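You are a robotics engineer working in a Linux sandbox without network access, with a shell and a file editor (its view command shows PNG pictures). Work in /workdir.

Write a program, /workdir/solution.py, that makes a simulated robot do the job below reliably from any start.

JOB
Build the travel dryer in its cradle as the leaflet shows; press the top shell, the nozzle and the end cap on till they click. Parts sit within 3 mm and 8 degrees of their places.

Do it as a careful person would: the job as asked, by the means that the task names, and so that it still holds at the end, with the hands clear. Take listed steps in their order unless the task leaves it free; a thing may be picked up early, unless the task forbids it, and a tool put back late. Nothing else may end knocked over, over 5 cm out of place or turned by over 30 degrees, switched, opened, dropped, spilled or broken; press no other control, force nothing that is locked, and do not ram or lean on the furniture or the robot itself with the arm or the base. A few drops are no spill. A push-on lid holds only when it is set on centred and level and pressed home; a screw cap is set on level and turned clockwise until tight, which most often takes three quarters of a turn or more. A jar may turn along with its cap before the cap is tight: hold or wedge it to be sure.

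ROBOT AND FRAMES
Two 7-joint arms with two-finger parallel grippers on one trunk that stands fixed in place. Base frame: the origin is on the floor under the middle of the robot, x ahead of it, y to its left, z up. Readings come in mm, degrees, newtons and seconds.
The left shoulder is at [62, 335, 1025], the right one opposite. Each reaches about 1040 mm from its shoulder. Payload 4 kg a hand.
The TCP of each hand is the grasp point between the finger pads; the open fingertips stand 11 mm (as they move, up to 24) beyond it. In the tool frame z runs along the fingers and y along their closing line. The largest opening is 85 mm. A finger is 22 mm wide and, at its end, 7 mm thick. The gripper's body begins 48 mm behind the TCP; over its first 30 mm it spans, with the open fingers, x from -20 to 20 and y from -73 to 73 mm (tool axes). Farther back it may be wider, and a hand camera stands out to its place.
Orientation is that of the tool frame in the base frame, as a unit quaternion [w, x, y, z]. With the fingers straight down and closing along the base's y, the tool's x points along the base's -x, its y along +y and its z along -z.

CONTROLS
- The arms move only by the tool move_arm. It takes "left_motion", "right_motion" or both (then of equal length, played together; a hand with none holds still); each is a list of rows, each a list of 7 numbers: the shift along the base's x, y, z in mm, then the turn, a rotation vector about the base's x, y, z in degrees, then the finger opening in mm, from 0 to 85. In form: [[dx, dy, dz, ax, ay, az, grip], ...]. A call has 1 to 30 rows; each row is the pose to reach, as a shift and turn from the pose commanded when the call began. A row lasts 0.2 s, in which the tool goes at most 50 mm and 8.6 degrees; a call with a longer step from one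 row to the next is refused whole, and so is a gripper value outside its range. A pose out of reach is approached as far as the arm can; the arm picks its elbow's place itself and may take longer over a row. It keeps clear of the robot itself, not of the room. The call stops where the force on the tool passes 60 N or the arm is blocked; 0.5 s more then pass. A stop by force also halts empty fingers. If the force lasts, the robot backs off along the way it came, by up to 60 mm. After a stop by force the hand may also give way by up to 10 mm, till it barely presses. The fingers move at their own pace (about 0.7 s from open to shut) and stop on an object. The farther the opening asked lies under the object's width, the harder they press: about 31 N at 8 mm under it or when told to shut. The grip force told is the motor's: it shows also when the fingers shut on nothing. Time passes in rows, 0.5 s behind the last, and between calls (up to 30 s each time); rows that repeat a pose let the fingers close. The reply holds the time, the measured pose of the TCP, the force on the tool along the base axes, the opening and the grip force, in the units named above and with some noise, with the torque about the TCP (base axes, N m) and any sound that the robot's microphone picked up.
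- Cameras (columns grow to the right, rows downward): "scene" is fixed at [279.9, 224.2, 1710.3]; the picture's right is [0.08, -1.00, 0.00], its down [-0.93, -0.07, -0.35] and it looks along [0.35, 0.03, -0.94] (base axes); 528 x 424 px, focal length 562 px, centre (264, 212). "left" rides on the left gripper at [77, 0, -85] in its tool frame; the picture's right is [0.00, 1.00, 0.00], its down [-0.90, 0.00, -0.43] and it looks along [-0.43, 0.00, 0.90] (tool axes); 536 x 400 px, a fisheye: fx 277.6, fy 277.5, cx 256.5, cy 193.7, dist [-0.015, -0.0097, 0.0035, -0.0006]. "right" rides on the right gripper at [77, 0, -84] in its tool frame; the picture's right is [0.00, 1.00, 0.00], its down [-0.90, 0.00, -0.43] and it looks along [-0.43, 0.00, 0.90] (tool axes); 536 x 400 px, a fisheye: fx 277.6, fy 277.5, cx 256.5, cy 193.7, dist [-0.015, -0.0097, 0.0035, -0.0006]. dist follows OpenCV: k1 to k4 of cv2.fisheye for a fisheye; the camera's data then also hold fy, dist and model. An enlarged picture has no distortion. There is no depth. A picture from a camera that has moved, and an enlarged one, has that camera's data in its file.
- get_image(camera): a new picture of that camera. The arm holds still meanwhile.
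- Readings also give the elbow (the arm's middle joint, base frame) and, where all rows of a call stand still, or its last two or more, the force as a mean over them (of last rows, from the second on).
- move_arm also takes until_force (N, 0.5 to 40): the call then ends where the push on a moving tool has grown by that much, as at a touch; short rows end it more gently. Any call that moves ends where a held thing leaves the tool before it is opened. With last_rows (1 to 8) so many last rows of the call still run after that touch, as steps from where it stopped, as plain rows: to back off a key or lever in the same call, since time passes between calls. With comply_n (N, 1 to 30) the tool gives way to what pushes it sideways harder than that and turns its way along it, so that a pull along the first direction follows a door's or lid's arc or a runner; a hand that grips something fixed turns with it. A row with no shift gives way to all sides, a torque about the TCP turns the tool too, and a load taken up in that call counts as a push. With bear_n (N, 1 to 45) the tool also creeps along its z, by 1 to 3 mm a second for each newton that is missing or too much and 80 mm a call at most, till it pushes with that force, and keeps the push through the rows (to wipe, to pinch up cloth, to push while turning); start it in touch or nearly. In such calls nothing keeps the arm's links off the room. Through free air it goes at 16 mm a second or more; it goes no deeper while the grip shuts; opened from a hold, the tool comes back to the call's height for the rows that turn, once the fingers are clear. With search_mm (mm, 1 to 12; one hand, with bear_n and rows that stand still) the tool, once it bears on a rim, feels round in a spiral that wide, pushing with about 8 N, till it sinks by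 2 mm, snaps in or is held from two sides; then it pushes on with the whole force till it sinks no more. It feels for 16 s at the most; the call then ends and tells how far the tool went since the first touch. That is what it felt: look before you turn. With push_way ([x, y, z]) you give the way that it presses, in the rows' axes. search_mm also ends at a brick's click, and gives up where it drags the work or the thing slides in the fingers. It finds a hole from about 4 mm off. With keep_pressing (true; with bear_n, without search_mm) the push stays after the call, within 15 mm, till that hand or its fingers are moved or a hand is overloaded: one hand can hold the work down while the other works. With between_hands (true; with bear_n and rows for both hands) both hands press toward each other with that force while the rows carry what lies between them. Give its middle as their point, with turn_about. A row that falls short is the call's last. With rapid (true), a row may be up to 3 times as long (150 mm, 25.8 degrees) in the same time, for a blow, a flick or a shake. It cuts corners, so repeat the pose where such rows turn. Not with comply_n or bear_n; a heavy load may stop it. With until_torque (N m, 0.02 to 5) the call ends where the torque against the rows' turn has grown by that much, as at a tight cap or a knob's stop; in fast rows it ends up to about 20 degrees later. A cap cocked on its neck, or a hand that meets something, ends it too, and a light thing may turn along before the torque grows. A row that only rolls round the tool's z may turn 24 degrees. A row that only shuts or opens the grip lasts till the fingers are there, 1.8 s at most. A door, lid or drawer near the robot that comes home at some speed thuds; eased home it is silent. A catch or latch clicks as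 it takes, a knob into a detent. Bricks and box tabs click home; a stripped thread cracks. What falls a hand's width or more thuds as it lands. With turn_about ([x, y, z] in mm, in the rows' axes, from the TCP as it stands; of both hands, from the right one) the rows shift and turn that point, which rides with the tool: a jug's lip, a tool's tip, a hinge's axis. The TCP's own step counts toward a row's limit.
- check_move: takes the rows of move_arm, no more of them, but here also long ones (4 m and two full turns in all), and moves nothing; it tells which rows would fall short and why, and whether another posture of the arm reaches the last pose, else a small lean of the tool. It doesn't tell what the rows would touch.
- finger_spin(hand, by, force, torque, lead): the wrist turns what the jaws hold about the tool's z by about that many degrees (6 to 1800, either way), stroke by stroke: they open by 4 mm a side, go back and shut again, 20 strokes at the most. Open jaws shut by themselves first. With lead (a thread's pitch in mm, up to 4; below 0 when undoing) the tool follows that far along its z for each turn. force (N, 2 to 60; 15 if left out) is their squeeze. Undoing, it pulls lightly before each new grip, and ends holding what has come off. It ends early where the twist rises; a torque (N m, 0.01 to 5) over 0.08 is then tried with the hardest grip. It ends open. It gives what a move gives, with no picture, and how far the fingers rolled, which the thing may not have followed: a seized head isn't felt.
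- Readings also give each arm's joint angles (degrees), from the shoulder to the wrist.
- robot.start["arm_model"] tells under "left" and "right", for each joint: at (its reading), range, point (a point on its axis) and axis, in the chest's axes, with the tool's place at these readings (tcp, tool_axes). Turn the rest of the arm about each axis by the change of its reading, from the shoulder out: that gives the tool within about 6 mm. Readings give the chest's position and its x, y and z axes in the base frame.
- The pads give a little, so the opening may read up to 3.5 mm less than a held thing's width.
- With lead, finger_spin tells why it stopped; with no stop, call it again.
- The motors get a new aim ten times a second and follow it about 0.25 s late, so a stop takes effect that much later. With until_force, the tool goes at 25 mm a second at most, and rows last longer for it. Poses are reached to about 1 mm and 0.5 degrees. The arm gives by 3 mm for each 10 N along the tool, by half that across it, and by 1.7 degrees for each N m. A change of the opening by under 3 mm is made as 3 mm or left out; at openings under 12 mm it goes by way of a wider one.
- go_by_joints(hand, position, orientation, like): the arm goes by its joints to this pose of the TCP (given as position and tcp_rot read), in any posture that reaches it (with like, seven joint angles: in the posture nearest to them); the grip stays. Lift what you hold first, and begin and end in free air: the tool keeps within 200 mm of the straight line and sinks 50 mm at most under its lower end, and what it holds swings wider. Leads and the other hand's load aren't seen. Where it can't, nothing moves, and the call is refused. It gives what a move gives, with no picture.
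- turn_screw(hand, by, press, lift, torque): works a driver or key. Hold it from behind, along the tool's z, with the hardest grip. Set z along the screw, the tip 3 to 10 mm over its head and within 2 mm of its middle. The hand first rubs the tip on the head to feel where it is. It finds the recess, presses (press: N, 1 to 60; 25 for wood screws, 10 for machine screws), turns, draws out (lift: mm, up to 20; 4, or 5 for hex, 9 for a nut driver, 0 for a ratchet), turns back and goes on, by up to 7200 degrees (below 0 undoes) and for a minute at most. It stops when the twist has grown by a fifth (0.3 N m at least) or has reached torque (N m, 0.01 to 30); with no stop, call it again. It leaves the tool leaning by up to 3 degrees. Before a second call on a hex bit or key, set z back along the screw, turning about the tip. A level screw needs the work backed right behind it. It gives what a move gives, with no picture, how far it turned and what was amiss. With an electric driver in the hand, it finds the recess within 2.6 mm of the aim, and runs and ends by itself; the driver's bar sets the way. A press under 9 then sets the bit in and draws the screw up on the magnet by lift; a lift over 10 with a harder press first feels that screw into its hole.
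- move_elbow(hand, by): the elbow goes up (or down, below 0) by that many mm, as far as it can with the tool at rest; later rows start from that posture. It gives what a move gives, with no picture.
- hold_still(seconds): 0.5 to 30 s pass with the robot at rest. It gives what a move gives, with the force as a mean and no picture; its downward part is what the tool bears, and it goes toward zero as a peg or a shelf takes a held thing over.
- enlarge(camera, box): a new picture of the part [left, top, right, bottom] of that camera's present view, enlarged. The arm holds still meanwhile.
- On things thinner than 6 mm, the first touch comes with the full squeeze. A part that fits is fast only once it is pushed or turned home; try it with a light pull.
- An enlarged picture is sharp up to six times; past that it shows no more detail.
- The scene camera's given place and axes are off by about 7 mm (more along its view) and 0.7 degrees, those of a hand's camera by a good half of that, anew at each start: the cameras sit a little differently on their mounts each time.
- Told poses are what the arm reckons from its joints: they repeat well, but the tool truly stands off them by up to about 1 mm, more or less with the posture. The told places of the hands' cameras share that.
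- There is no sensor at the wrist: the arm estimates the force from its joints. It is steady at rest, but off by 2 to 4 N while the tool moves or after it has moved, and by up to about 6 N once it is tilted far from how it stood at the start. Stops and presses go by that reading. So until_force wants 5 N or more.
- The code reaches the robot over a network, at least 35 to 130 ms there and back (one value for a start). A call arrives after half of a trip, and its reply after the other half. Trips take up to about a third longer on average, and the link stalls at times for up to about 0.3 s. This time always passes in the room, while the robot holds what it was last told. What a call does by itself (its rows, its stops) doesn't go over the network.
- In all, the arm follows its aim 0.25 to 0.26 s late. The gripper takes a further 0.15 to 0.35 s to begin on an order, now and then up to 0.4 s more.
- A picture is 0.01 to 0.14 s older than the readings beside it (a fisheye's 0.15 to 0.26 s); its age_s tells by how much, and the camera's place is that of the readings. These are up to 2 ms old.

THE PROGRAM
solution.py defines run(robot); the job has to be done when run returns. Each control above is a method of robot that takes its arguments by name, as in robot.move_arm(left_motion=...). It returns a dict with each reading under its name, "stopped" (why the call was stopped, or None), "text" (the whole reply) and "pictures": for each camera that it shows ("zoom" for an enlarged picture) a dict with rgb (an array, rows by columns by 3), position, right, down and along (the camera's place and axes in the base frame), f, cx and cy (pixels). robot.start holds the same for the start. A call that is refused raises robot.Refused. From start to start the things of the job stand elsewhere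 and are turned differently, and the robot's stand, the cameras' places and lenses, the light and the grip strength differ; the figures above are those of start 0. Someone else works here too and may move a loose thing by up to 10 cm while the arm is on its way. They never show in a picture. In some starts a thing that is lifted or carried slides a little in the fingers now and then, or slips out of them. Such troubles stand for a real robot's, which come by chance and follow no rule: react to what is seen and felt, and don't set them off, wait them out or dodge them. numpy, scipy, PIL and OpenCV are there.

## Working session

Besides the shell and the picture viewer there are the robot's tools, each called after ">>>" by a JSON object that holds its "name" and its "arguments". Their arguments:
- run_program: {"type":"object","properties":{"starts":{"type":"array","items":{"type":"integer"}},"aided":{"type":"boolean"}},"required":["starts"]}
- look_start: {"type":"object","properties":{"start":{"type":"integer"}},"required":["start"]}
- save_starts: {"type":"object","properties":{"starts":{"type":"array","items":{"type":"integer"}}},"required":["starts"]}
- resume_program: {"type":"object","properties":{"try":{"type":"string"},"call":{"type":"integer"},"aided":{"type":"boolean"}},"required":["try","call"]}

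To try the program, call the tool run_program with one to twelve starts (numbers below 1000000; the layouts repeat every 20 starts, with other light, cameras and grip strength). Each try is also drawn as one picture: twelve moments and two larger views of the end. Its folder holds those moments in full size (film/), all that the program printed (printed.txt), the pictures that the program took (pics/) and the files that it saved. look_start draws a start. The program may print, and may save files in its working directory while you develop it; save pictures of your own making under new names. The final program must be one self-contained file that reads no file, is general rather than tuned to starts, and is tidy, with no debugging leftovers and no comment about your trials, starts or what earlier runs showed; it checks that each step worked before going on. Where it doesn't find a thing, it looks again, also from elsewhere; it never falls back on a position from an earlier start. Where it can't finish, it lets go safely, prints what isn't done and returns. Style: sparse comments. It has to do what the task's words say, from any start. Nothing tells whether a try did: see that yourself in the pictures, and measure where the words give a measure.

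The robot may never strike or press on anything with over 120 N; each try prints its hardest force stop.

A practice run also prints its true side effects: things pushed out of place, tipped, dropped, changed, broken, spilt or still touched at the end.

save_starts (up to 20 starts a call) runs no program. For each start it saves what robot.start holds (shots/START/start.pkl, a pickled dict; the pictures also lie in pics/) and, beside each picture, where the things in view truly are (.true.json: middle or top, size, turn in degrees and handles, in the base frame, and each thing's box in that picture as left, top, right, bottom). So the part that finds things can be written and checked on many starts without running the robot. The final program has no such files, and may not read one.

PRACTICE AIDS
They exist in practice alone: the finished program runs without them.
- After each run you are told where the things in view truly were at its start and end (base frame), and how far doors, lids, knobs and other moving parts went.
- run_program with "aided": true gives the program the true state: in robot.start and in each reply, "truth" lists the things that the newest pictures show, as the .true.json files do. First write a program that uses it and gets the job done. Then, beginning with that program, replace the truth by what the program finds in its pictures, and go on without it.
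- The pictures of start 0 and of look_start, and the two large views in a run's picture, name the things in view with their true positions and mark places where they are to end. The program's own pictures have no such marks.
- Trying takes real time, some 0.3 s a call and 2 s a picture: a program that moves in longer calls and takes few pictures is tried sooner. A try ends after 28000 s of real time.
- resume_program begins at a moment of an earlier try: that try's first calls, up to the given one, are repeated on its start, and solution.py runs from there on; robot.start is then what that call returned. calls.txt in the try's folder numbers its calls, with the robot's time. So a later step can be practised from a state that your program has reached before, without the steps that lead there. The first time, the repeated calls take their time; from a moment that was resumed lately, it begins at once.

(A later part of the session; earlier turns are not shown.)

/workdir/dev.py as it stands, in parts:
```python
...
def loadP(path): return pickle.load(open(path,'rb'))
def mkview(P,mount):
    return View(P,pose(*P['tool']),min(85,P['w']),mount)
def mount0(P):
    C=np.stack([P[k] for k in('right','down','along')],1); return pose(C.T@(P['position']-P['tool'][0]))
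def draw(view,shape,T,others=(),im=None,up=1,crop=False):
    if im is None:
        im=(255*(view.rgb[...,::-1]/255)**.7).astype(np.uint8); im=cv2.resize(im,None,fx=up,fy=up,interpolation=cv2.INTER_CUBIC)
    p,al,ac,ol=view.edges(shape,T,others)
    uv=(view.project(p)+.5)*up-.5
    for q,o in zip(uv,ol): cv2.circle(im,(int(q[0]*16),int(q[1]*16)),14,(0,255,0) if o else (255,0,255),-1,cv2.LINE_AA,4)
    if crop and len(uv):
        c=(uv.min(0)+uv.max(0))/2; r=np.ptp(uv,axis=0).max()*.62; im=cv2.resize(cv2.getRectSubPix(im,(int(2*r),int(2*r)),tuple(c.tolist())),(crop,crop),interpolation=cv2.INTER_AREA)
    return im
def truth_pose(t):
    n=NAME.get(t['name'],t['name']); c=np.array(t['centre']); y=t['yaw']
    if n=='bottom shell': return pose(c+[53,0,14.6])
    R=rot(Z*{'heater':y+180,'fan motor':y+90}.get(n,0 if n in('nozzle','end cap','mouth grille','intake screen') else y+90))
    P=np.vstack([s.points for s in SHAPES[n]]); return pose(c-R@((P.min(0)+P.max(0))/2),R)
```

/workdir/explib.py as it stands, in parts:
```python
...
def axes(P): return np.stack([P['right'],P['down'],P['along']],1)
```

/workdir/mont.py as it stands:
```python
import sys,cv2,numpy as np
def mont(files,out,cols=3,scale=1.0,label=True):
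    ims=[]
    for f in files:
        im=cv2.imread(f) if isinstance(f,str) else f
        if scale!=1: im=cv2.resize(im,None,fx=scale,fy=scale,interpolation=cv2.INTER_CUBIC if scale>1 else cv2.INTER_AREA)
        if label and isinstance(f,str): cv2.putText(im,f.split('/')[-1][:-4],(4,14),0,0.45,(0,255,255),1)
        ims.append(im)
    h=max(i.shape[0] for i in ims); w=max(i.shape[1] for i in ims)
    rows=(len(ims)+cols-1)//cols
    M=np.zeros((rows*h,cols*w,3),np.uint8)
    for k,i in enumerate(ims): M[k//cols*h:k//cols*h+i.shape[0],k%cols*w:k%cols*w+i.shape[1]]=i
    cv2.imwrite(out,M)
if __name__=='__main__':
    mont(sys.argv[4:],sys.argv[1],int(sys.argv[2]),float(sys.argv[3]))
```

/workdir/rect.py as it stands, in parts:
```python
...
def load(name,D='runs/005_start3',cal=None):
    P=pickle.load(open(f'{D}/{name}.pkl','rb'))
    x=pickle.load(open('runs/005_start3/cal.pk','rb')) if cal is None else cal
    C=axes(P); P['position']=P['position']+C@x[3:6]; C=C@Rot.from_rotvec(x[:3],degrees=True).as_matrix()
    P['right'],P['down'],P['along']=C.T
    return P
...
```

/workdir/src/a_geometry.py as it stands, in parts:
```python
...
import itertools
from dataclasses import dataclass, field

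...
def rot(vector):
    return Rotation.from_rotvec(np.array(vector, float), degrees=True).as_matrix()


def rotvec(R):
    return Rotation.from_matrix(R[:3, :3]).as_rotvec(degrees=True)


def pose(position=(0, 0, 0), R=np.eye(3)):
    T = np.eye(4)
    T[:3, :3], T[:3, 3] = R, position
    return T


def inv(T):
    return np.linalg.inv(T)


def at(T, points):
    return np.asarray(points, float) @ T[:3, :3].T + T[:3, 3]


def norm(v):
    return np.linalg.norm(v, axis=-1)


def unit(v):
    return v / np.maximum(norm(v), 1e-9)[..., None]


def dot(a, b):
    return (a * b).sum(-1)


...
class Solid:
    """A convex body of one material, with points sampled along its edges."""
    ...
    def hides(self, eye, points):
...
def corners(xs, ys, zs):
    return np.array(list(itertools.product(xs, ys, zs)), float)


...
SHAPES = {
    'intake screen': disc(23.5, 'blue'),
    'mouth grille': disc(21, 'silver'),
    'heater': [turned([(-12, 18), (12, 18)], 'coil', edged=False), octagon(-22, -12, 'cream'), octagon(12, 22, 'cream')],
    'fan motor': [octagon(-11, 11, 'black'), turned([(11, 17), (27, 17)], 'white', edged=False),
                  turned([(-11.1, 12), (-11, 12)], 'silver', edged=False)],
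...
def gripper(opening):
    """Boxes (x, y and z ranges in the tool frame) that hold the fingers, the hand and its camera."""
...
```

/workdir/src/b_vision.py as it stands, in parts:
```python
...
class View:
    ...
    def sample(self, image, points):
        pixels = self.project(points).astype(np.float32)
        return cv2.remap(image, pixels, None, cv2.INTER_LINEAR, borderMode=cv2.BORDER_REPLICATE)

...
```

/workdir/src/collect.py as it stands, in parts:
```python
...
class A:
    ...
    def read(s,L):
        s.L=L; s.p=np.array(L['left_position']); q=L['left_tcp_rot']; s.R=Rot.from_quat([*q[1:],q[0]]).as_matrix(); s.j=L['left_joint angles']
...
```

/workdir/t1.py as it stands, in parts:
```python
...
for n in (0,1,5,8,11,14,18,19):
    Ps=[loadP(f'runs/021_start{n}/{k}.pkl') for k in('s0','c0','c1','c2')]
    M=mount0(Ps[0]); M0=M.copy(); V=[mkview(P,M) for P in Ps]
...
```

View /workdir/v/a.png

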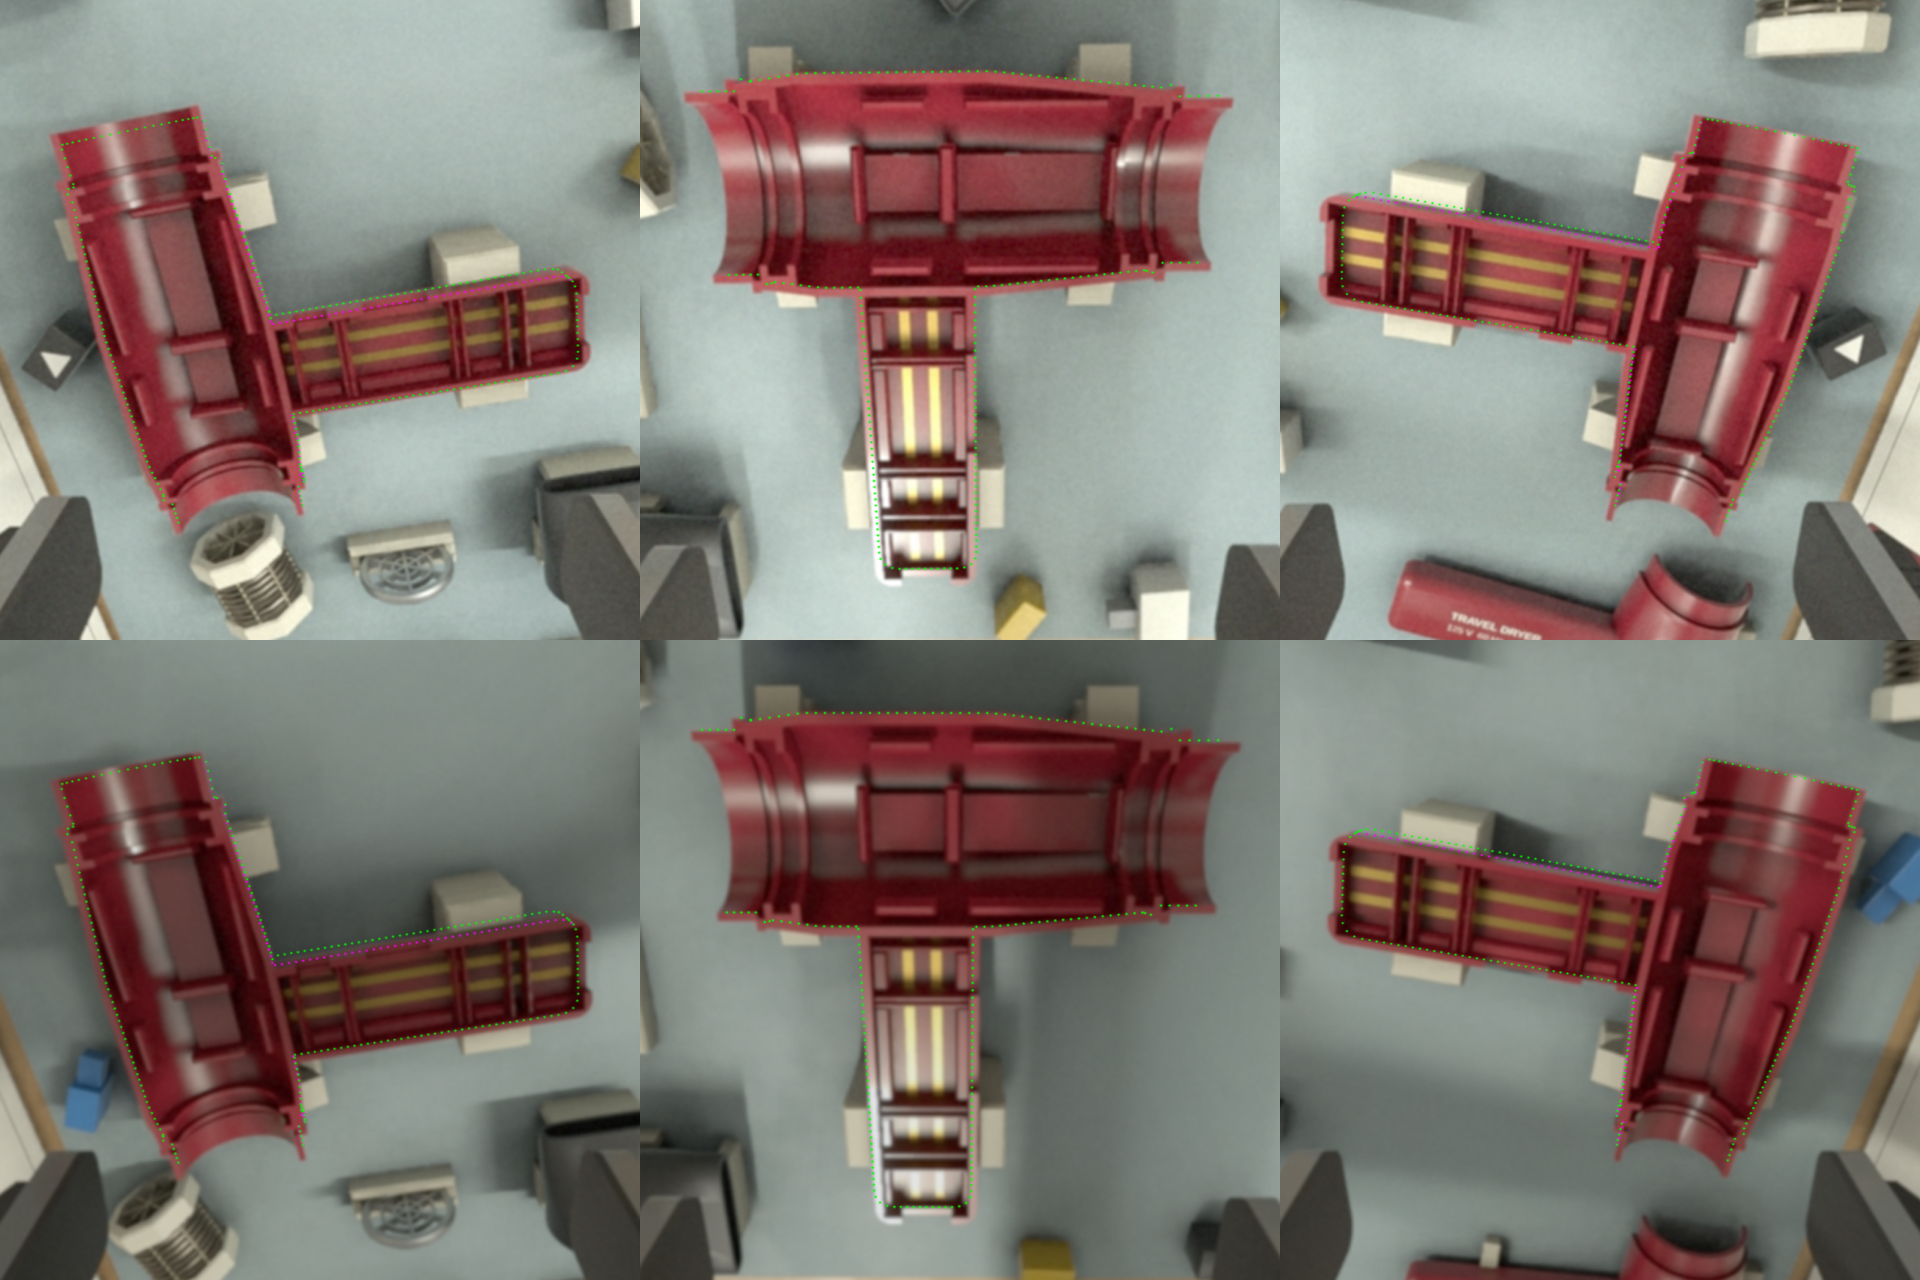

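```bash
cd /workdir; cat > t2.py <<'E'
from dev import *
ims=[]
for n in (0,1,5,8,11,14,18,19):
    P=loadP(f'runs/021_start{n}/s0.pkl'); v=mkview(P,mount0(P))
    g=np.stack(np.meshgrid(np.arange(560,820,4.),np.arange(100,500,4.),[740.],indexing='ij'),-1)[:,:,0]
    c=v.sample(v.rgb,g).reshape(-1,3); m=np.median(c[c[:,2]>c[:,0]*.95],0)
    o=[]
    for k in ['s1','s2','c0','c1','p_heater_0','p_switch-block_0','p_end-cap_0']:
        c=loadP(f'runs/021_start{n}/{k}.pkl')['rgb'].reshape(-1,3).astype(float); l=np.log((c+2)/m); ok=(abs(l[:,0]-l[:,1])<.08)&(abs(l[:,2]-l[:,1])<.08)&(l[:,1]>-.7)
        o.append(np.percentile(c[ok,1],[10,50,90]).astype(int).tolist() if ok.sum()>50 else None)
    print(n,m,str(o).replace(' ',''))
    for k in ['switch-block_0','mouth-grille_0','fan-motor_0','cord-inlet_0','intake-screen_0','end-cap_0']:
        im=loadP(f'runs/021_start{n}/p_{k}.pkl')['rgb'][68:468,68:468,::-1]; ims.append(cv2.resize(im,(236,236),interpolation=cv2.INTER_AREA))
ims=[ims[i*6+j] for j in range(6) for i in range(8)]
mont(ims,'v/a.png',8)
E
python3 t2.py
```

```text
0 [118.87 134.17 128.04] [[98,146,163],[119,165,183],[106,154,177],[93,150,181],[97,151,167],[116,140,158],[105,148,166]]
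1 [110.12 116.07 109.87] [[77,101,131],[79,107,129],[81,117,133],[71,109,127],[74,97,120],[112,139,149],[81,104,118]]
5 [118.12 126.96 121.32] [[85,128,142],[83,127,146],[84,117,133],[80,113,132],[81,135,152],[92,104,138],[115,147,160]]
8 [151.16 169.21 163.19] [[105,159,192],[135,172,200],[118,175,192],[107,155,181],[97,126,176],[112,156,188],[121,146,187]]
11 [ 93.96 101.25 102.02] [[71,100,121],[81,110,126],[75,106,125],[69,101,118],[67,97,111],[80,100,115],[77,101,114]]
14 [ 89.74 100.25  98.1 ] [[73,107,130],[81,122,136],[83,122,142],[65,111,129],[75,98,113],[84,109,124],[77,123,137]]
18 [ 90.27 100.45  94.15] [[71,118,135],[82,124,139],[69,106,129],[63,100,128],[76,109,121],[94,99,110],[72,118,128]]
19 [100.2  108.88 100.84] [[73,108,127],[88,118,134],[82,118,137],[74,106,129],[76,110,127],[74,93,107],[93,119,137]]
```

View /workdir/v/a.png

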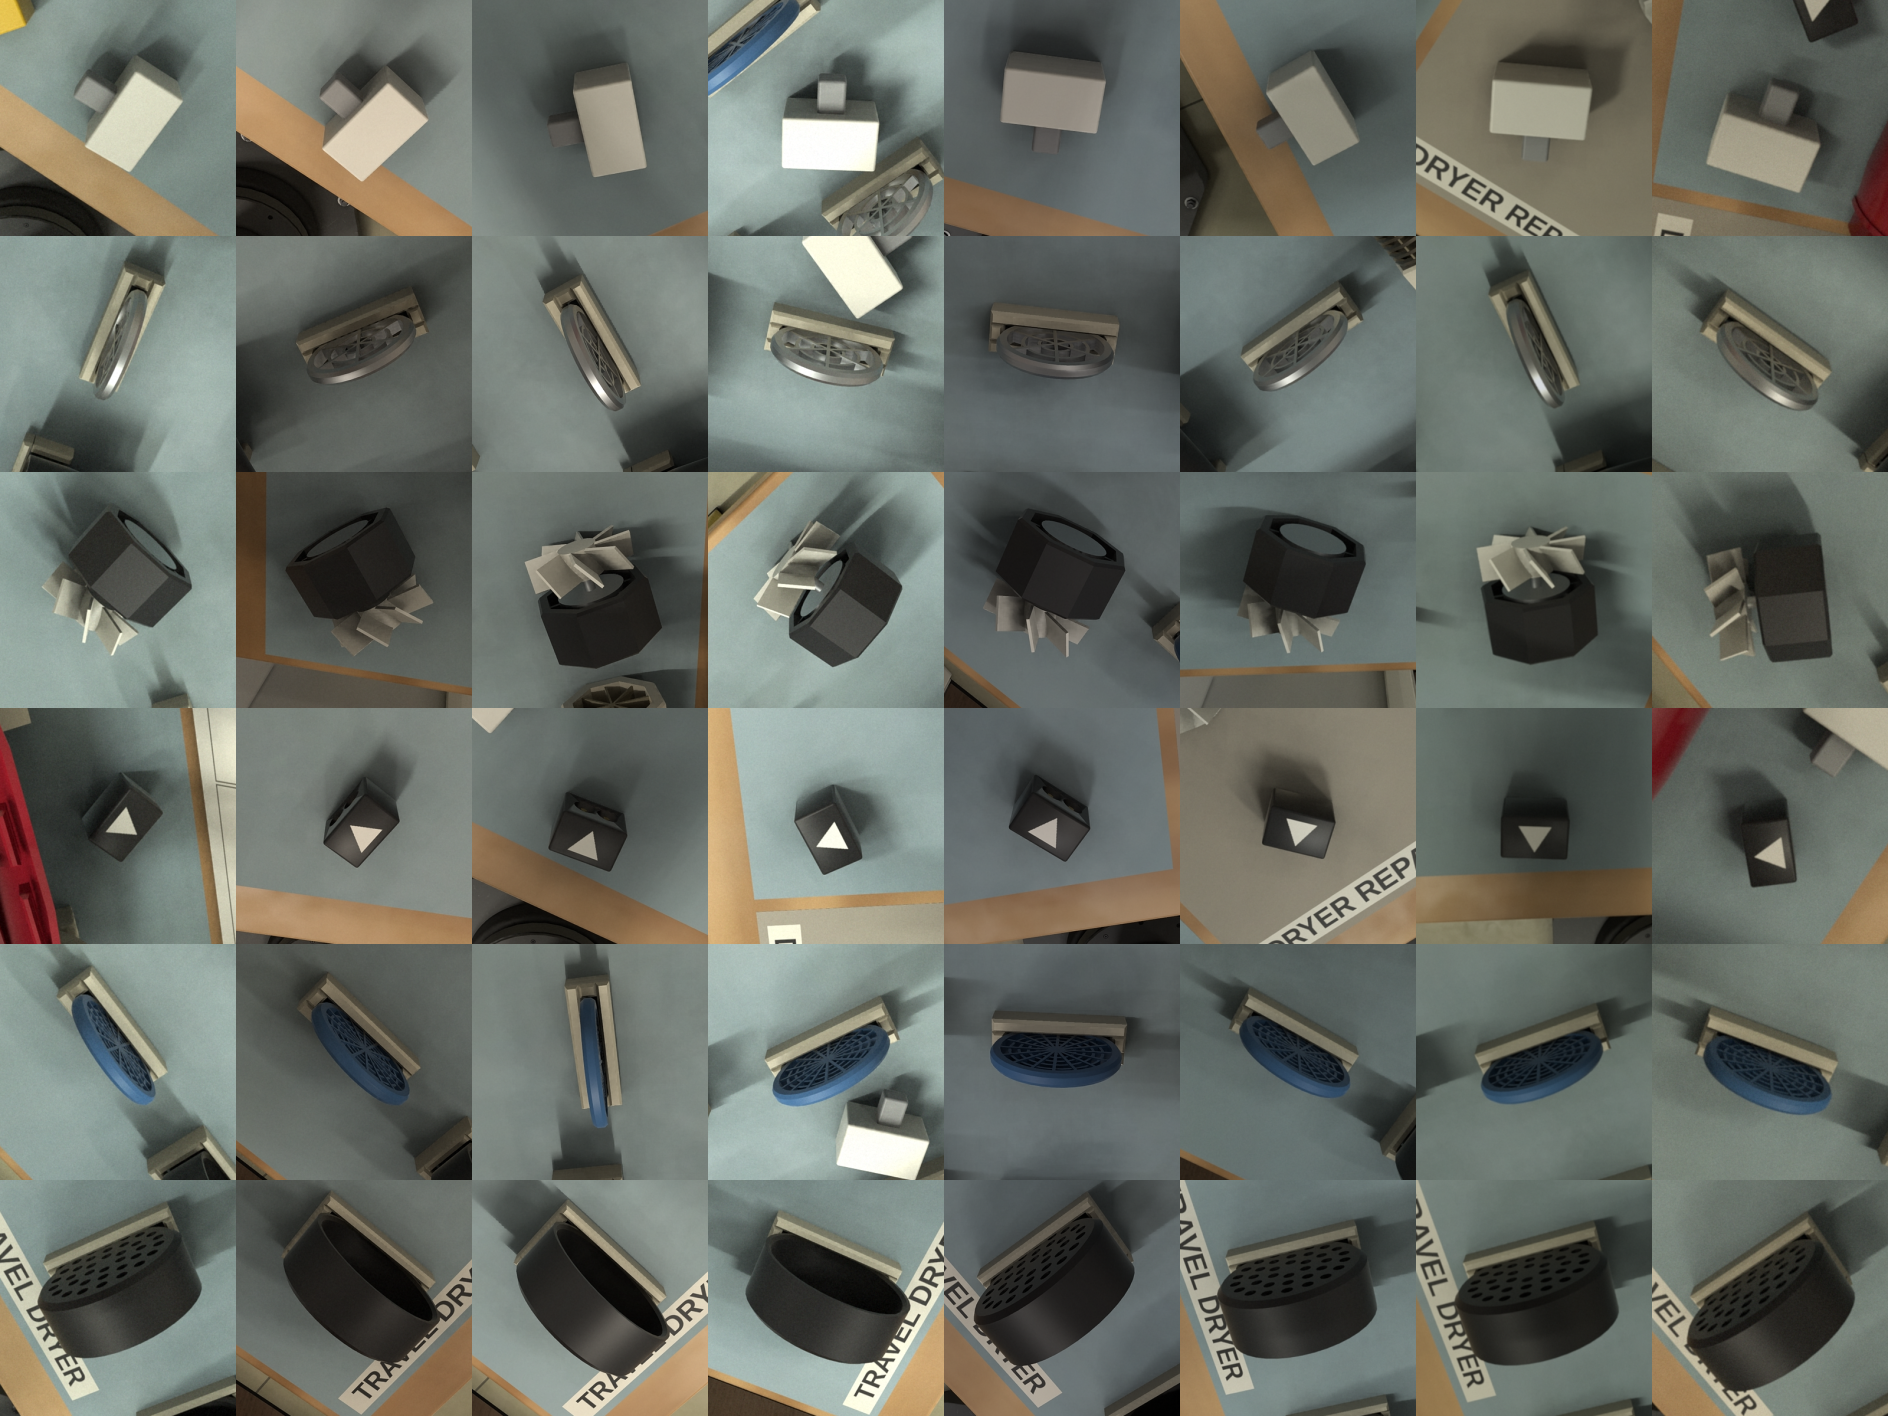

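```bash
cd /workdir; cat > src/b_vision.py <<'E'


# ---------------------------------------------------------------- vision

# Mean and spread of log brightness, log red/green and log blue/green, all against the mat's colour.
STUFFS = {
    'mat': ((0.0, 0.0, 0.0), (0.35, 0.035, 0.03)),
    'wood': ((0.0, 0.42, -0.38), (0.35, 0.08, 0.12)),
    'red': ((-0.7, 1.1, 0.2), (0.4, 0.4, 0.15)),
    'blue': ((-0.4, -0.5, 0.45), (0.35, 0.25, 0.18)),
    'yellow': ((0.0, 0.3, -0.95), (0.4, 0.1, 0.3)),
    'black': ((-1.0, 0.1, -0.02), (0.35, 0.06, 0.05)),
    'white': ((0.3, 0.12, -0.05), (0.3, 0.05, 0.04)),
    'cream': ((0.15, 0.15, -0.12), (0.35, 0.05, 0.05)),
    'silver': ((-0.15, 0.1, 0.0), (0.4, 0.05, 0.04)),
    'coil': ((-0.5, 0.2, -0.15), (0.45, 0.08, 0.08)),
}


@dataclass
class Lens:
    """What is learnt about the hand camera: its place against the told one, and the mat's colour in it."""
    mount: np.ndarray
    mat: np.ndarray = field(default_factory=lambda: np.full(3, 120.0))


class View:
    """An enlarged picture of the hand camera."""

    def __init__(self, picture, tcp, opening, lens):
        self.rgb = cv2.GaussianBlur(picture['rgb'].astype(np.float32), (0, 0), 0.7)
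        self.tone = np.sqrt(self.rgb)
        self.f, self.centre = picture['f'], np.array([picture['cx'], picture['cy']]) - 0.5
        self.told = pose(tcp[:3, 3], np.stack([picture[k] for k in ('right', 'down', 'along')], 1))
        self.tcp, self.lens = tcp, lens
        self.hand = [Solid(corners(*box), edged=False) for box in gripper(opening)[:1] + gripper(opening)[3:]]

    @property
    def camera(self):
        return self.told @ self.lens.mount

    @cached_property
    def colours(self):
        r, g, b = cv2.split(np.log(cv2.GaussianBlur(self.rgb, (0, 0), 1.0) / self.lens.mat.astype(np.float32) + 0.08))
        return cv2.merge([(r + g + b) / 3, r - g, b - g])

    @cached_property
    def stuff(self):
        """For each material, how well each pixel's colour fits it against the best-fitting one (0 to 1)."""
        odds = {name: (1 + (((self.colours - np.float32(mean)) / np.float32(spread)) ** 2).sum(2) / 5) ** -4
                for name, (mean, spread) in STUFFS.items()}
        best = np.maximum(np.max(list(odds.values()), 0), 1e-3)
        return {name: (value / best) ** 0.7 for name, value in odds.items()}

    def project(self, points):
        local = at(inv(self.camera), points)
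        return self.f * local[..., :2] / np.maximum(local[..., 2:], 1) + self.centre

    def inside(self, pixels, margin=2):
        return ((pixels > margin) & (pixels < np.array(self.rgb.shape[1::-1]) - 1 - margin)).all(-1)

    def on_plane(self, pixels, height):
        C = self.camera
        rays = ((np.asarray(pixels, float) - self.centre) / self.f) @ C[:3, :2].T + C[:3, 2]
        return C[:3, 3] + rays * ((height - C[2, 3]) / np.minimum(rays[..., 2], -0.05))[..., None]

    def sample(self, image, points):
        pixels = self.project(points).astype(np.float32)
        return cv2.remap(image, pixels, None, cv2.INTER_LINEAR, borderMode=cv2.BORDER_REPLICATE)

    def hidden(self, points, things):
        hidden = np.zeros(len(points), bool)
        for solids, T in things:
            eye, local = at(inv(T), self.camera[:3, 3]), at(inv(T), points)
            for solid in solids:
                hidden |= solid.hides(eye, local)
        return hidden

    def edges(self, shape, T, others=None):
        """The edge points in sight: place, direction, the way out across the edge, is it an outline, material."""
        found, stuffs, eye = [], [], at(inv(T), self.camera[:3, 3])
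        for solid in shape:
            p, along, n1, n2 = solid.edges.transpose(1, 0, 2)
            sight = unit(eye - p)
            front1, front2 = dot(n1, sight), dot(n2, sight)
            outline = front1 * front2 < 0
            keep = (outline | ((front1 > 0) & (front2 > 0) & (dot(n1, n2) < 0.8))) & (abs(dot(along, sight)) < 0.95)
            p, along, n1, n2, sight, outline = (a[keep] for a in (p, along, n1, n2, sight, outline))
            across = unit(np.cross(along, sight))
            across *= np.sign(dot(across, n1 + n2) + 1e-9)[:, None]
            bulge = np.where(outline[:, None], across, unit(n1 + n2))
            p = p + solid.blunt * (bulge - (n1 + n2) / (1 + dot(n1, n2))[:, None])
            keep = np.ones(len(p), bool)
            for other in shape:
                if other is not solid:
                    keep &= ~other.hides(eye, p)
            found.append(np.column_stack([at(T, p), along @ T[:3, :3].T, across @ T[:3, :3].T, outline])[keep])
            stuffs += [solid.stuff] * keep.sum()
        found, stuffs = np.vstack(found), np.array(stuffs)
        if others is not None:
            keep = self.inside(self.project(found[:, :3]), 4) & ~self.hidden(found[:, :3], [(self.hand, self.tcp), *others])
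            found, stuffs = found[keep], stuffs[keep]
        return found[:, :3], found[:, 3:6], found[:, 6:9], found[:, 9] > 0, stuffs

    def nearest_edges(self, edges, reach):
        """How far out from each edge point the picture's edge lies, how clear it is (0 to 1), and a pixel's size."""
        p, along, across, outline, stuffs = edges
        pixel = np.median(norm(p - self.camera[:3, 3])) / self.f
        step = max(reach / 7, 0.6 * pixel)
        s = np.arange(-20, 21) * step
        lines = p[:, None] + s[:, None] * across[:, None]
        profile = sum(self.sample(self.tone, lines + k * max(0.5, pixel) * along[:, None]) for k in (-1, 0, 1)) / 3
        width = max(1.0, 1.2 * pixel / step)
        slope = norm(gaussian_filter1d(profile, width, axis=1, order=1, mode='nearest')) * width
        peak = np.zeros_like(slope)
        peak[:, 1:-1] = slope[:, 1:-1] * (slope[:, 1:-1] >= np.maximum(slope[:, :-2], slope[:, 2:]))
        side = max(0.8, 2.5 * pixel, step) * across[:, None]
        for name in set(stuffs[outline]):
            rows = outline & (stuffs == name)
            within, without = (self.sample(self.stuff[name], lines[rows] + k * side[rows]) for k in (-1, 1))
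            peak[rows] *= 0.2 + np.clip(within - without, 0, 1)
        best = np.clip((peak * np.exp(-0.5 * (s / max(reach, 1.5 * pixel)) ** 2)).argmax(1), 1, 39)
        a, b, c = (slope[np.arange(len(p)), best + k] for k in (-1, 0, 1))
        offset = s[best] + step * np.clip(0.5 * (a - c) / np.minimum(a - 2 * b + c, -1e-6), -1, 1)
        return offset, b ** 2 / (b ** 2 + 0.12 ** 2), pixel


def fit(shape, T, views, freedom, reach=3.0, others=(), axes=np.eye(3), calibrate=False):
    """Moves a shape onto its edges in the views. freedom: how far it may shift along and turn about the axes.
    Returns the pose and the share of its edges that were met. With calibrate the camera's mount is fitted too."""
    prior = np.r_[freedom, [6, 6, 6, 0.7, 0.7, 0.7] if calibrate else [1e-4] * 6] ** -2.0
    total, share = np.zeros(12), 0.0
    for scale in np.r_[np.geomspace(reach, min(reach, 0.4), 6), 0.3, 0.3]:
        rows, offsets, weights, met = [], [], [], []
        for view in views:
            edges = p, _, across, outline, _ = view.edges(shape, T, others)
            if len(p) < 5:
                continue
            offset, clear, pixel = view.nearest_edges(edges, scale)
            C = view.camera
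            rows.append(np.hstack([across @ axes, np.radians(np.cross(p - T[:3, 3], across)) @ axes,
                                   -across @ C[:3, :3], -np.radians(np.cross(p - C[:3, 3], across)) @ C[:3, :3]]))
            offsets.append(offset)
            trust = np.where(outline, 1, 0.3)
            weights.append(clear * trust * min(1, 50 / len(p)) / max(0.2, 0.5 * pixel, 0.3 * scale) ** 2)
            met.append(np.column_stack([trust, clear * np.exp(-0.5 * (offset / max(0.4, pixel)) ** 2)]))
        if not rows:
            return T, 0.0
        A, b, w, met = np.vstack(rows), np.concatenate(offsets), np.concatenate(weights), np.vstack(met)
        share = np.average(met[:, 1], weights=met[:, 0])
        change = np.zeros(12)
        for _ in range(4):
            robust = w / (1 + ((b - A @ change) / scale) ** 2)
            change = np.linalg.solve(A.T @ (A * robust[:, None]) + np.diag(prior), A.T @ (b * robust) - prior * total)
        total += change
        T = pose(T[:3, 3] + axes @ change[:3], rot(axes @ change[3:6]) @ T[:3, :3])
        if calibrate:
            views[0].lens.mount = views[0].lens.mount @ pose(change[6:9], rot(change[9:]))
    return T, share
E
sed -i 's/^from dataclasses import dataclass, field/from dataclasses import dataclass, field\nfrom functools import cached_property/' src/a_geometry.py
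python3 - <<'E'
s=open('dev.py').read()
s=s.replace("p,al,ac,ol=view","p,al,ac,ol,_=view")
s+='''
def lens0(P):
    L=Lens(mount0(P)); v=mkview(P,L)
    g=np.stack(np.meshgrid(np.arange(560,820,4.),np.arange(100,500,4.),[740.],indexing='ij'),-1)[:,:,0]
    c=v.sample(v.rgb,g).reshape(-1,3); L.mat=np.median(c[c[:,2]>c[:,0]*.95],0); return L
def cal(n):
    M,m,T=pickle.load(open(f'runs/021_start{n}/cal.pk','rb')); return Lens(M,m),T
'''
open('dev.py','w').write(s)
E
cat > t1.py <<'E'
from dev import *
import time
ims=[]
for n in (0,1,5,8,11,14,18,19):
    Ps=[loadP(f'runs/021_start{n}/{k}.pkl') for k in('s0','c0','c1','c2')]
    L=lens0(Ps[0]); M0=L.mount.copy(); V=[mkview(P,L) for P in Ps]
    T0=truth_pose([t for t in Ps[0]['truth'] if t['name']=='bottom shell'][0]); sh=SHAPES['bottom shell']; t=time.time()
    T,s=fit(sh,T0,V,[20,20,.3,.1,.1,10],6,calibrate=True); T,s=fit(sh,T,V,[20,20,.3,.1,.1,10],1.5,calibrate=True); M=L.mount
    print(n,T[:3,3]-T0[:3,3],rotvec(T),round(s,2),M[:3,3]-M0[:3,3],rotvec(M),round(time.time()-t,1),*[ (fit(sh,T,[v],[3,3,3,.05,.05,1],1)[0]-T)[:3,3] for v in V[1:]])
    pickle.dump((M,L.mat,T),open(f'runs/021_start{n}/cal.pk','wb'))
    if n in(0,): ims+=[draw(v,sh,T,up=2,crop=640) for v in V[1:]]
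mont(ims,'v/a.png',3)
E
python3 t1.py
```

```text
0 [ 0.91  1.46 -0.01] [0.09 0.02 0.65] 0.76 [-0.9   2.43 -5.67] [-0.62  0.04 -0.19] 0.7 [ 0.05  0.17 -0.45] [0.12 0.   0.75] [-0.11 -0.09  0.33]
1 [0.47 0.03 0.03] [ 0.    0.04 -0.06] 0.78 [-3.4   1.24 -2.68] [-0.25  0.61  0.1 ] 0.7 [ 0.12  0.18 -0.07] [ 0.04 -0.18  0.22] [-0.26  0.16  0.4 ]
5 [ 0.47 -0.03 -0.03] [-0.04 -0.09 -0.11] 0.79 [ 0.7  -2.55 -2.95] [-0.4  -0.24  0.03] 0.7 [ 0.07 -0.04 -0.44] [-0.    0.03  0.14] [ 0.09 -0.03 -0.01]
8 [ 0.38 -0.13  0.02] [ 0.03  0.14 -0.09] 0.77 [-2.34 -1.24 -5.28] [-0.47  0.56  0.2 ] 0.7 [ 0.03  0.3  -0.03] [ 0.12 -0.23  0.39] [-0.31 -0.01  0.48]
11 [-0.22  1.56 -0.01] [-0.01  0.02  0.47] 0.8 [ 2.29  3.32 -0.06] [-0.34  0.17 -0.07] 0.7 [ 0.21  0.13 -0.49] [ 0.02 -0.08  0.29] [ 0.08 -0.2  -0.2 ]
14 [ 0.68 -0.71 -0.05] [0.06 0.27 0.01] 0.7 [ -1.77   3.63 -12.33] [0.06 0.4  0.28] 0.7 [ 0.01  0.66 -0.1 ] [ 0.33 -0.3   1.26] [-0.35 -0.13  0.2 ]
18 [ 1.03 -0.18 -0.04] [ 0.04 -0.12 -0.52] 0.68 [-2.33 -1.93 -6.41] [-0.47  0.31  0.47] 0.7 [0.29 0.32 0.  ] [ 0.15 -0.57  0.88] [-0.18  0.15 -0.11]
19 [-0.02  0.51 -0.01] [-0.03 -0.04  0.35] 0.71 [ 2.05 -4.41  4.92] [-0.3   0.18 -0.6 ] 0.7 [ 0.    0.02 -0.37] [0.13 0.1  0.82] [ 0.11 -0.06 -0.14]
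```

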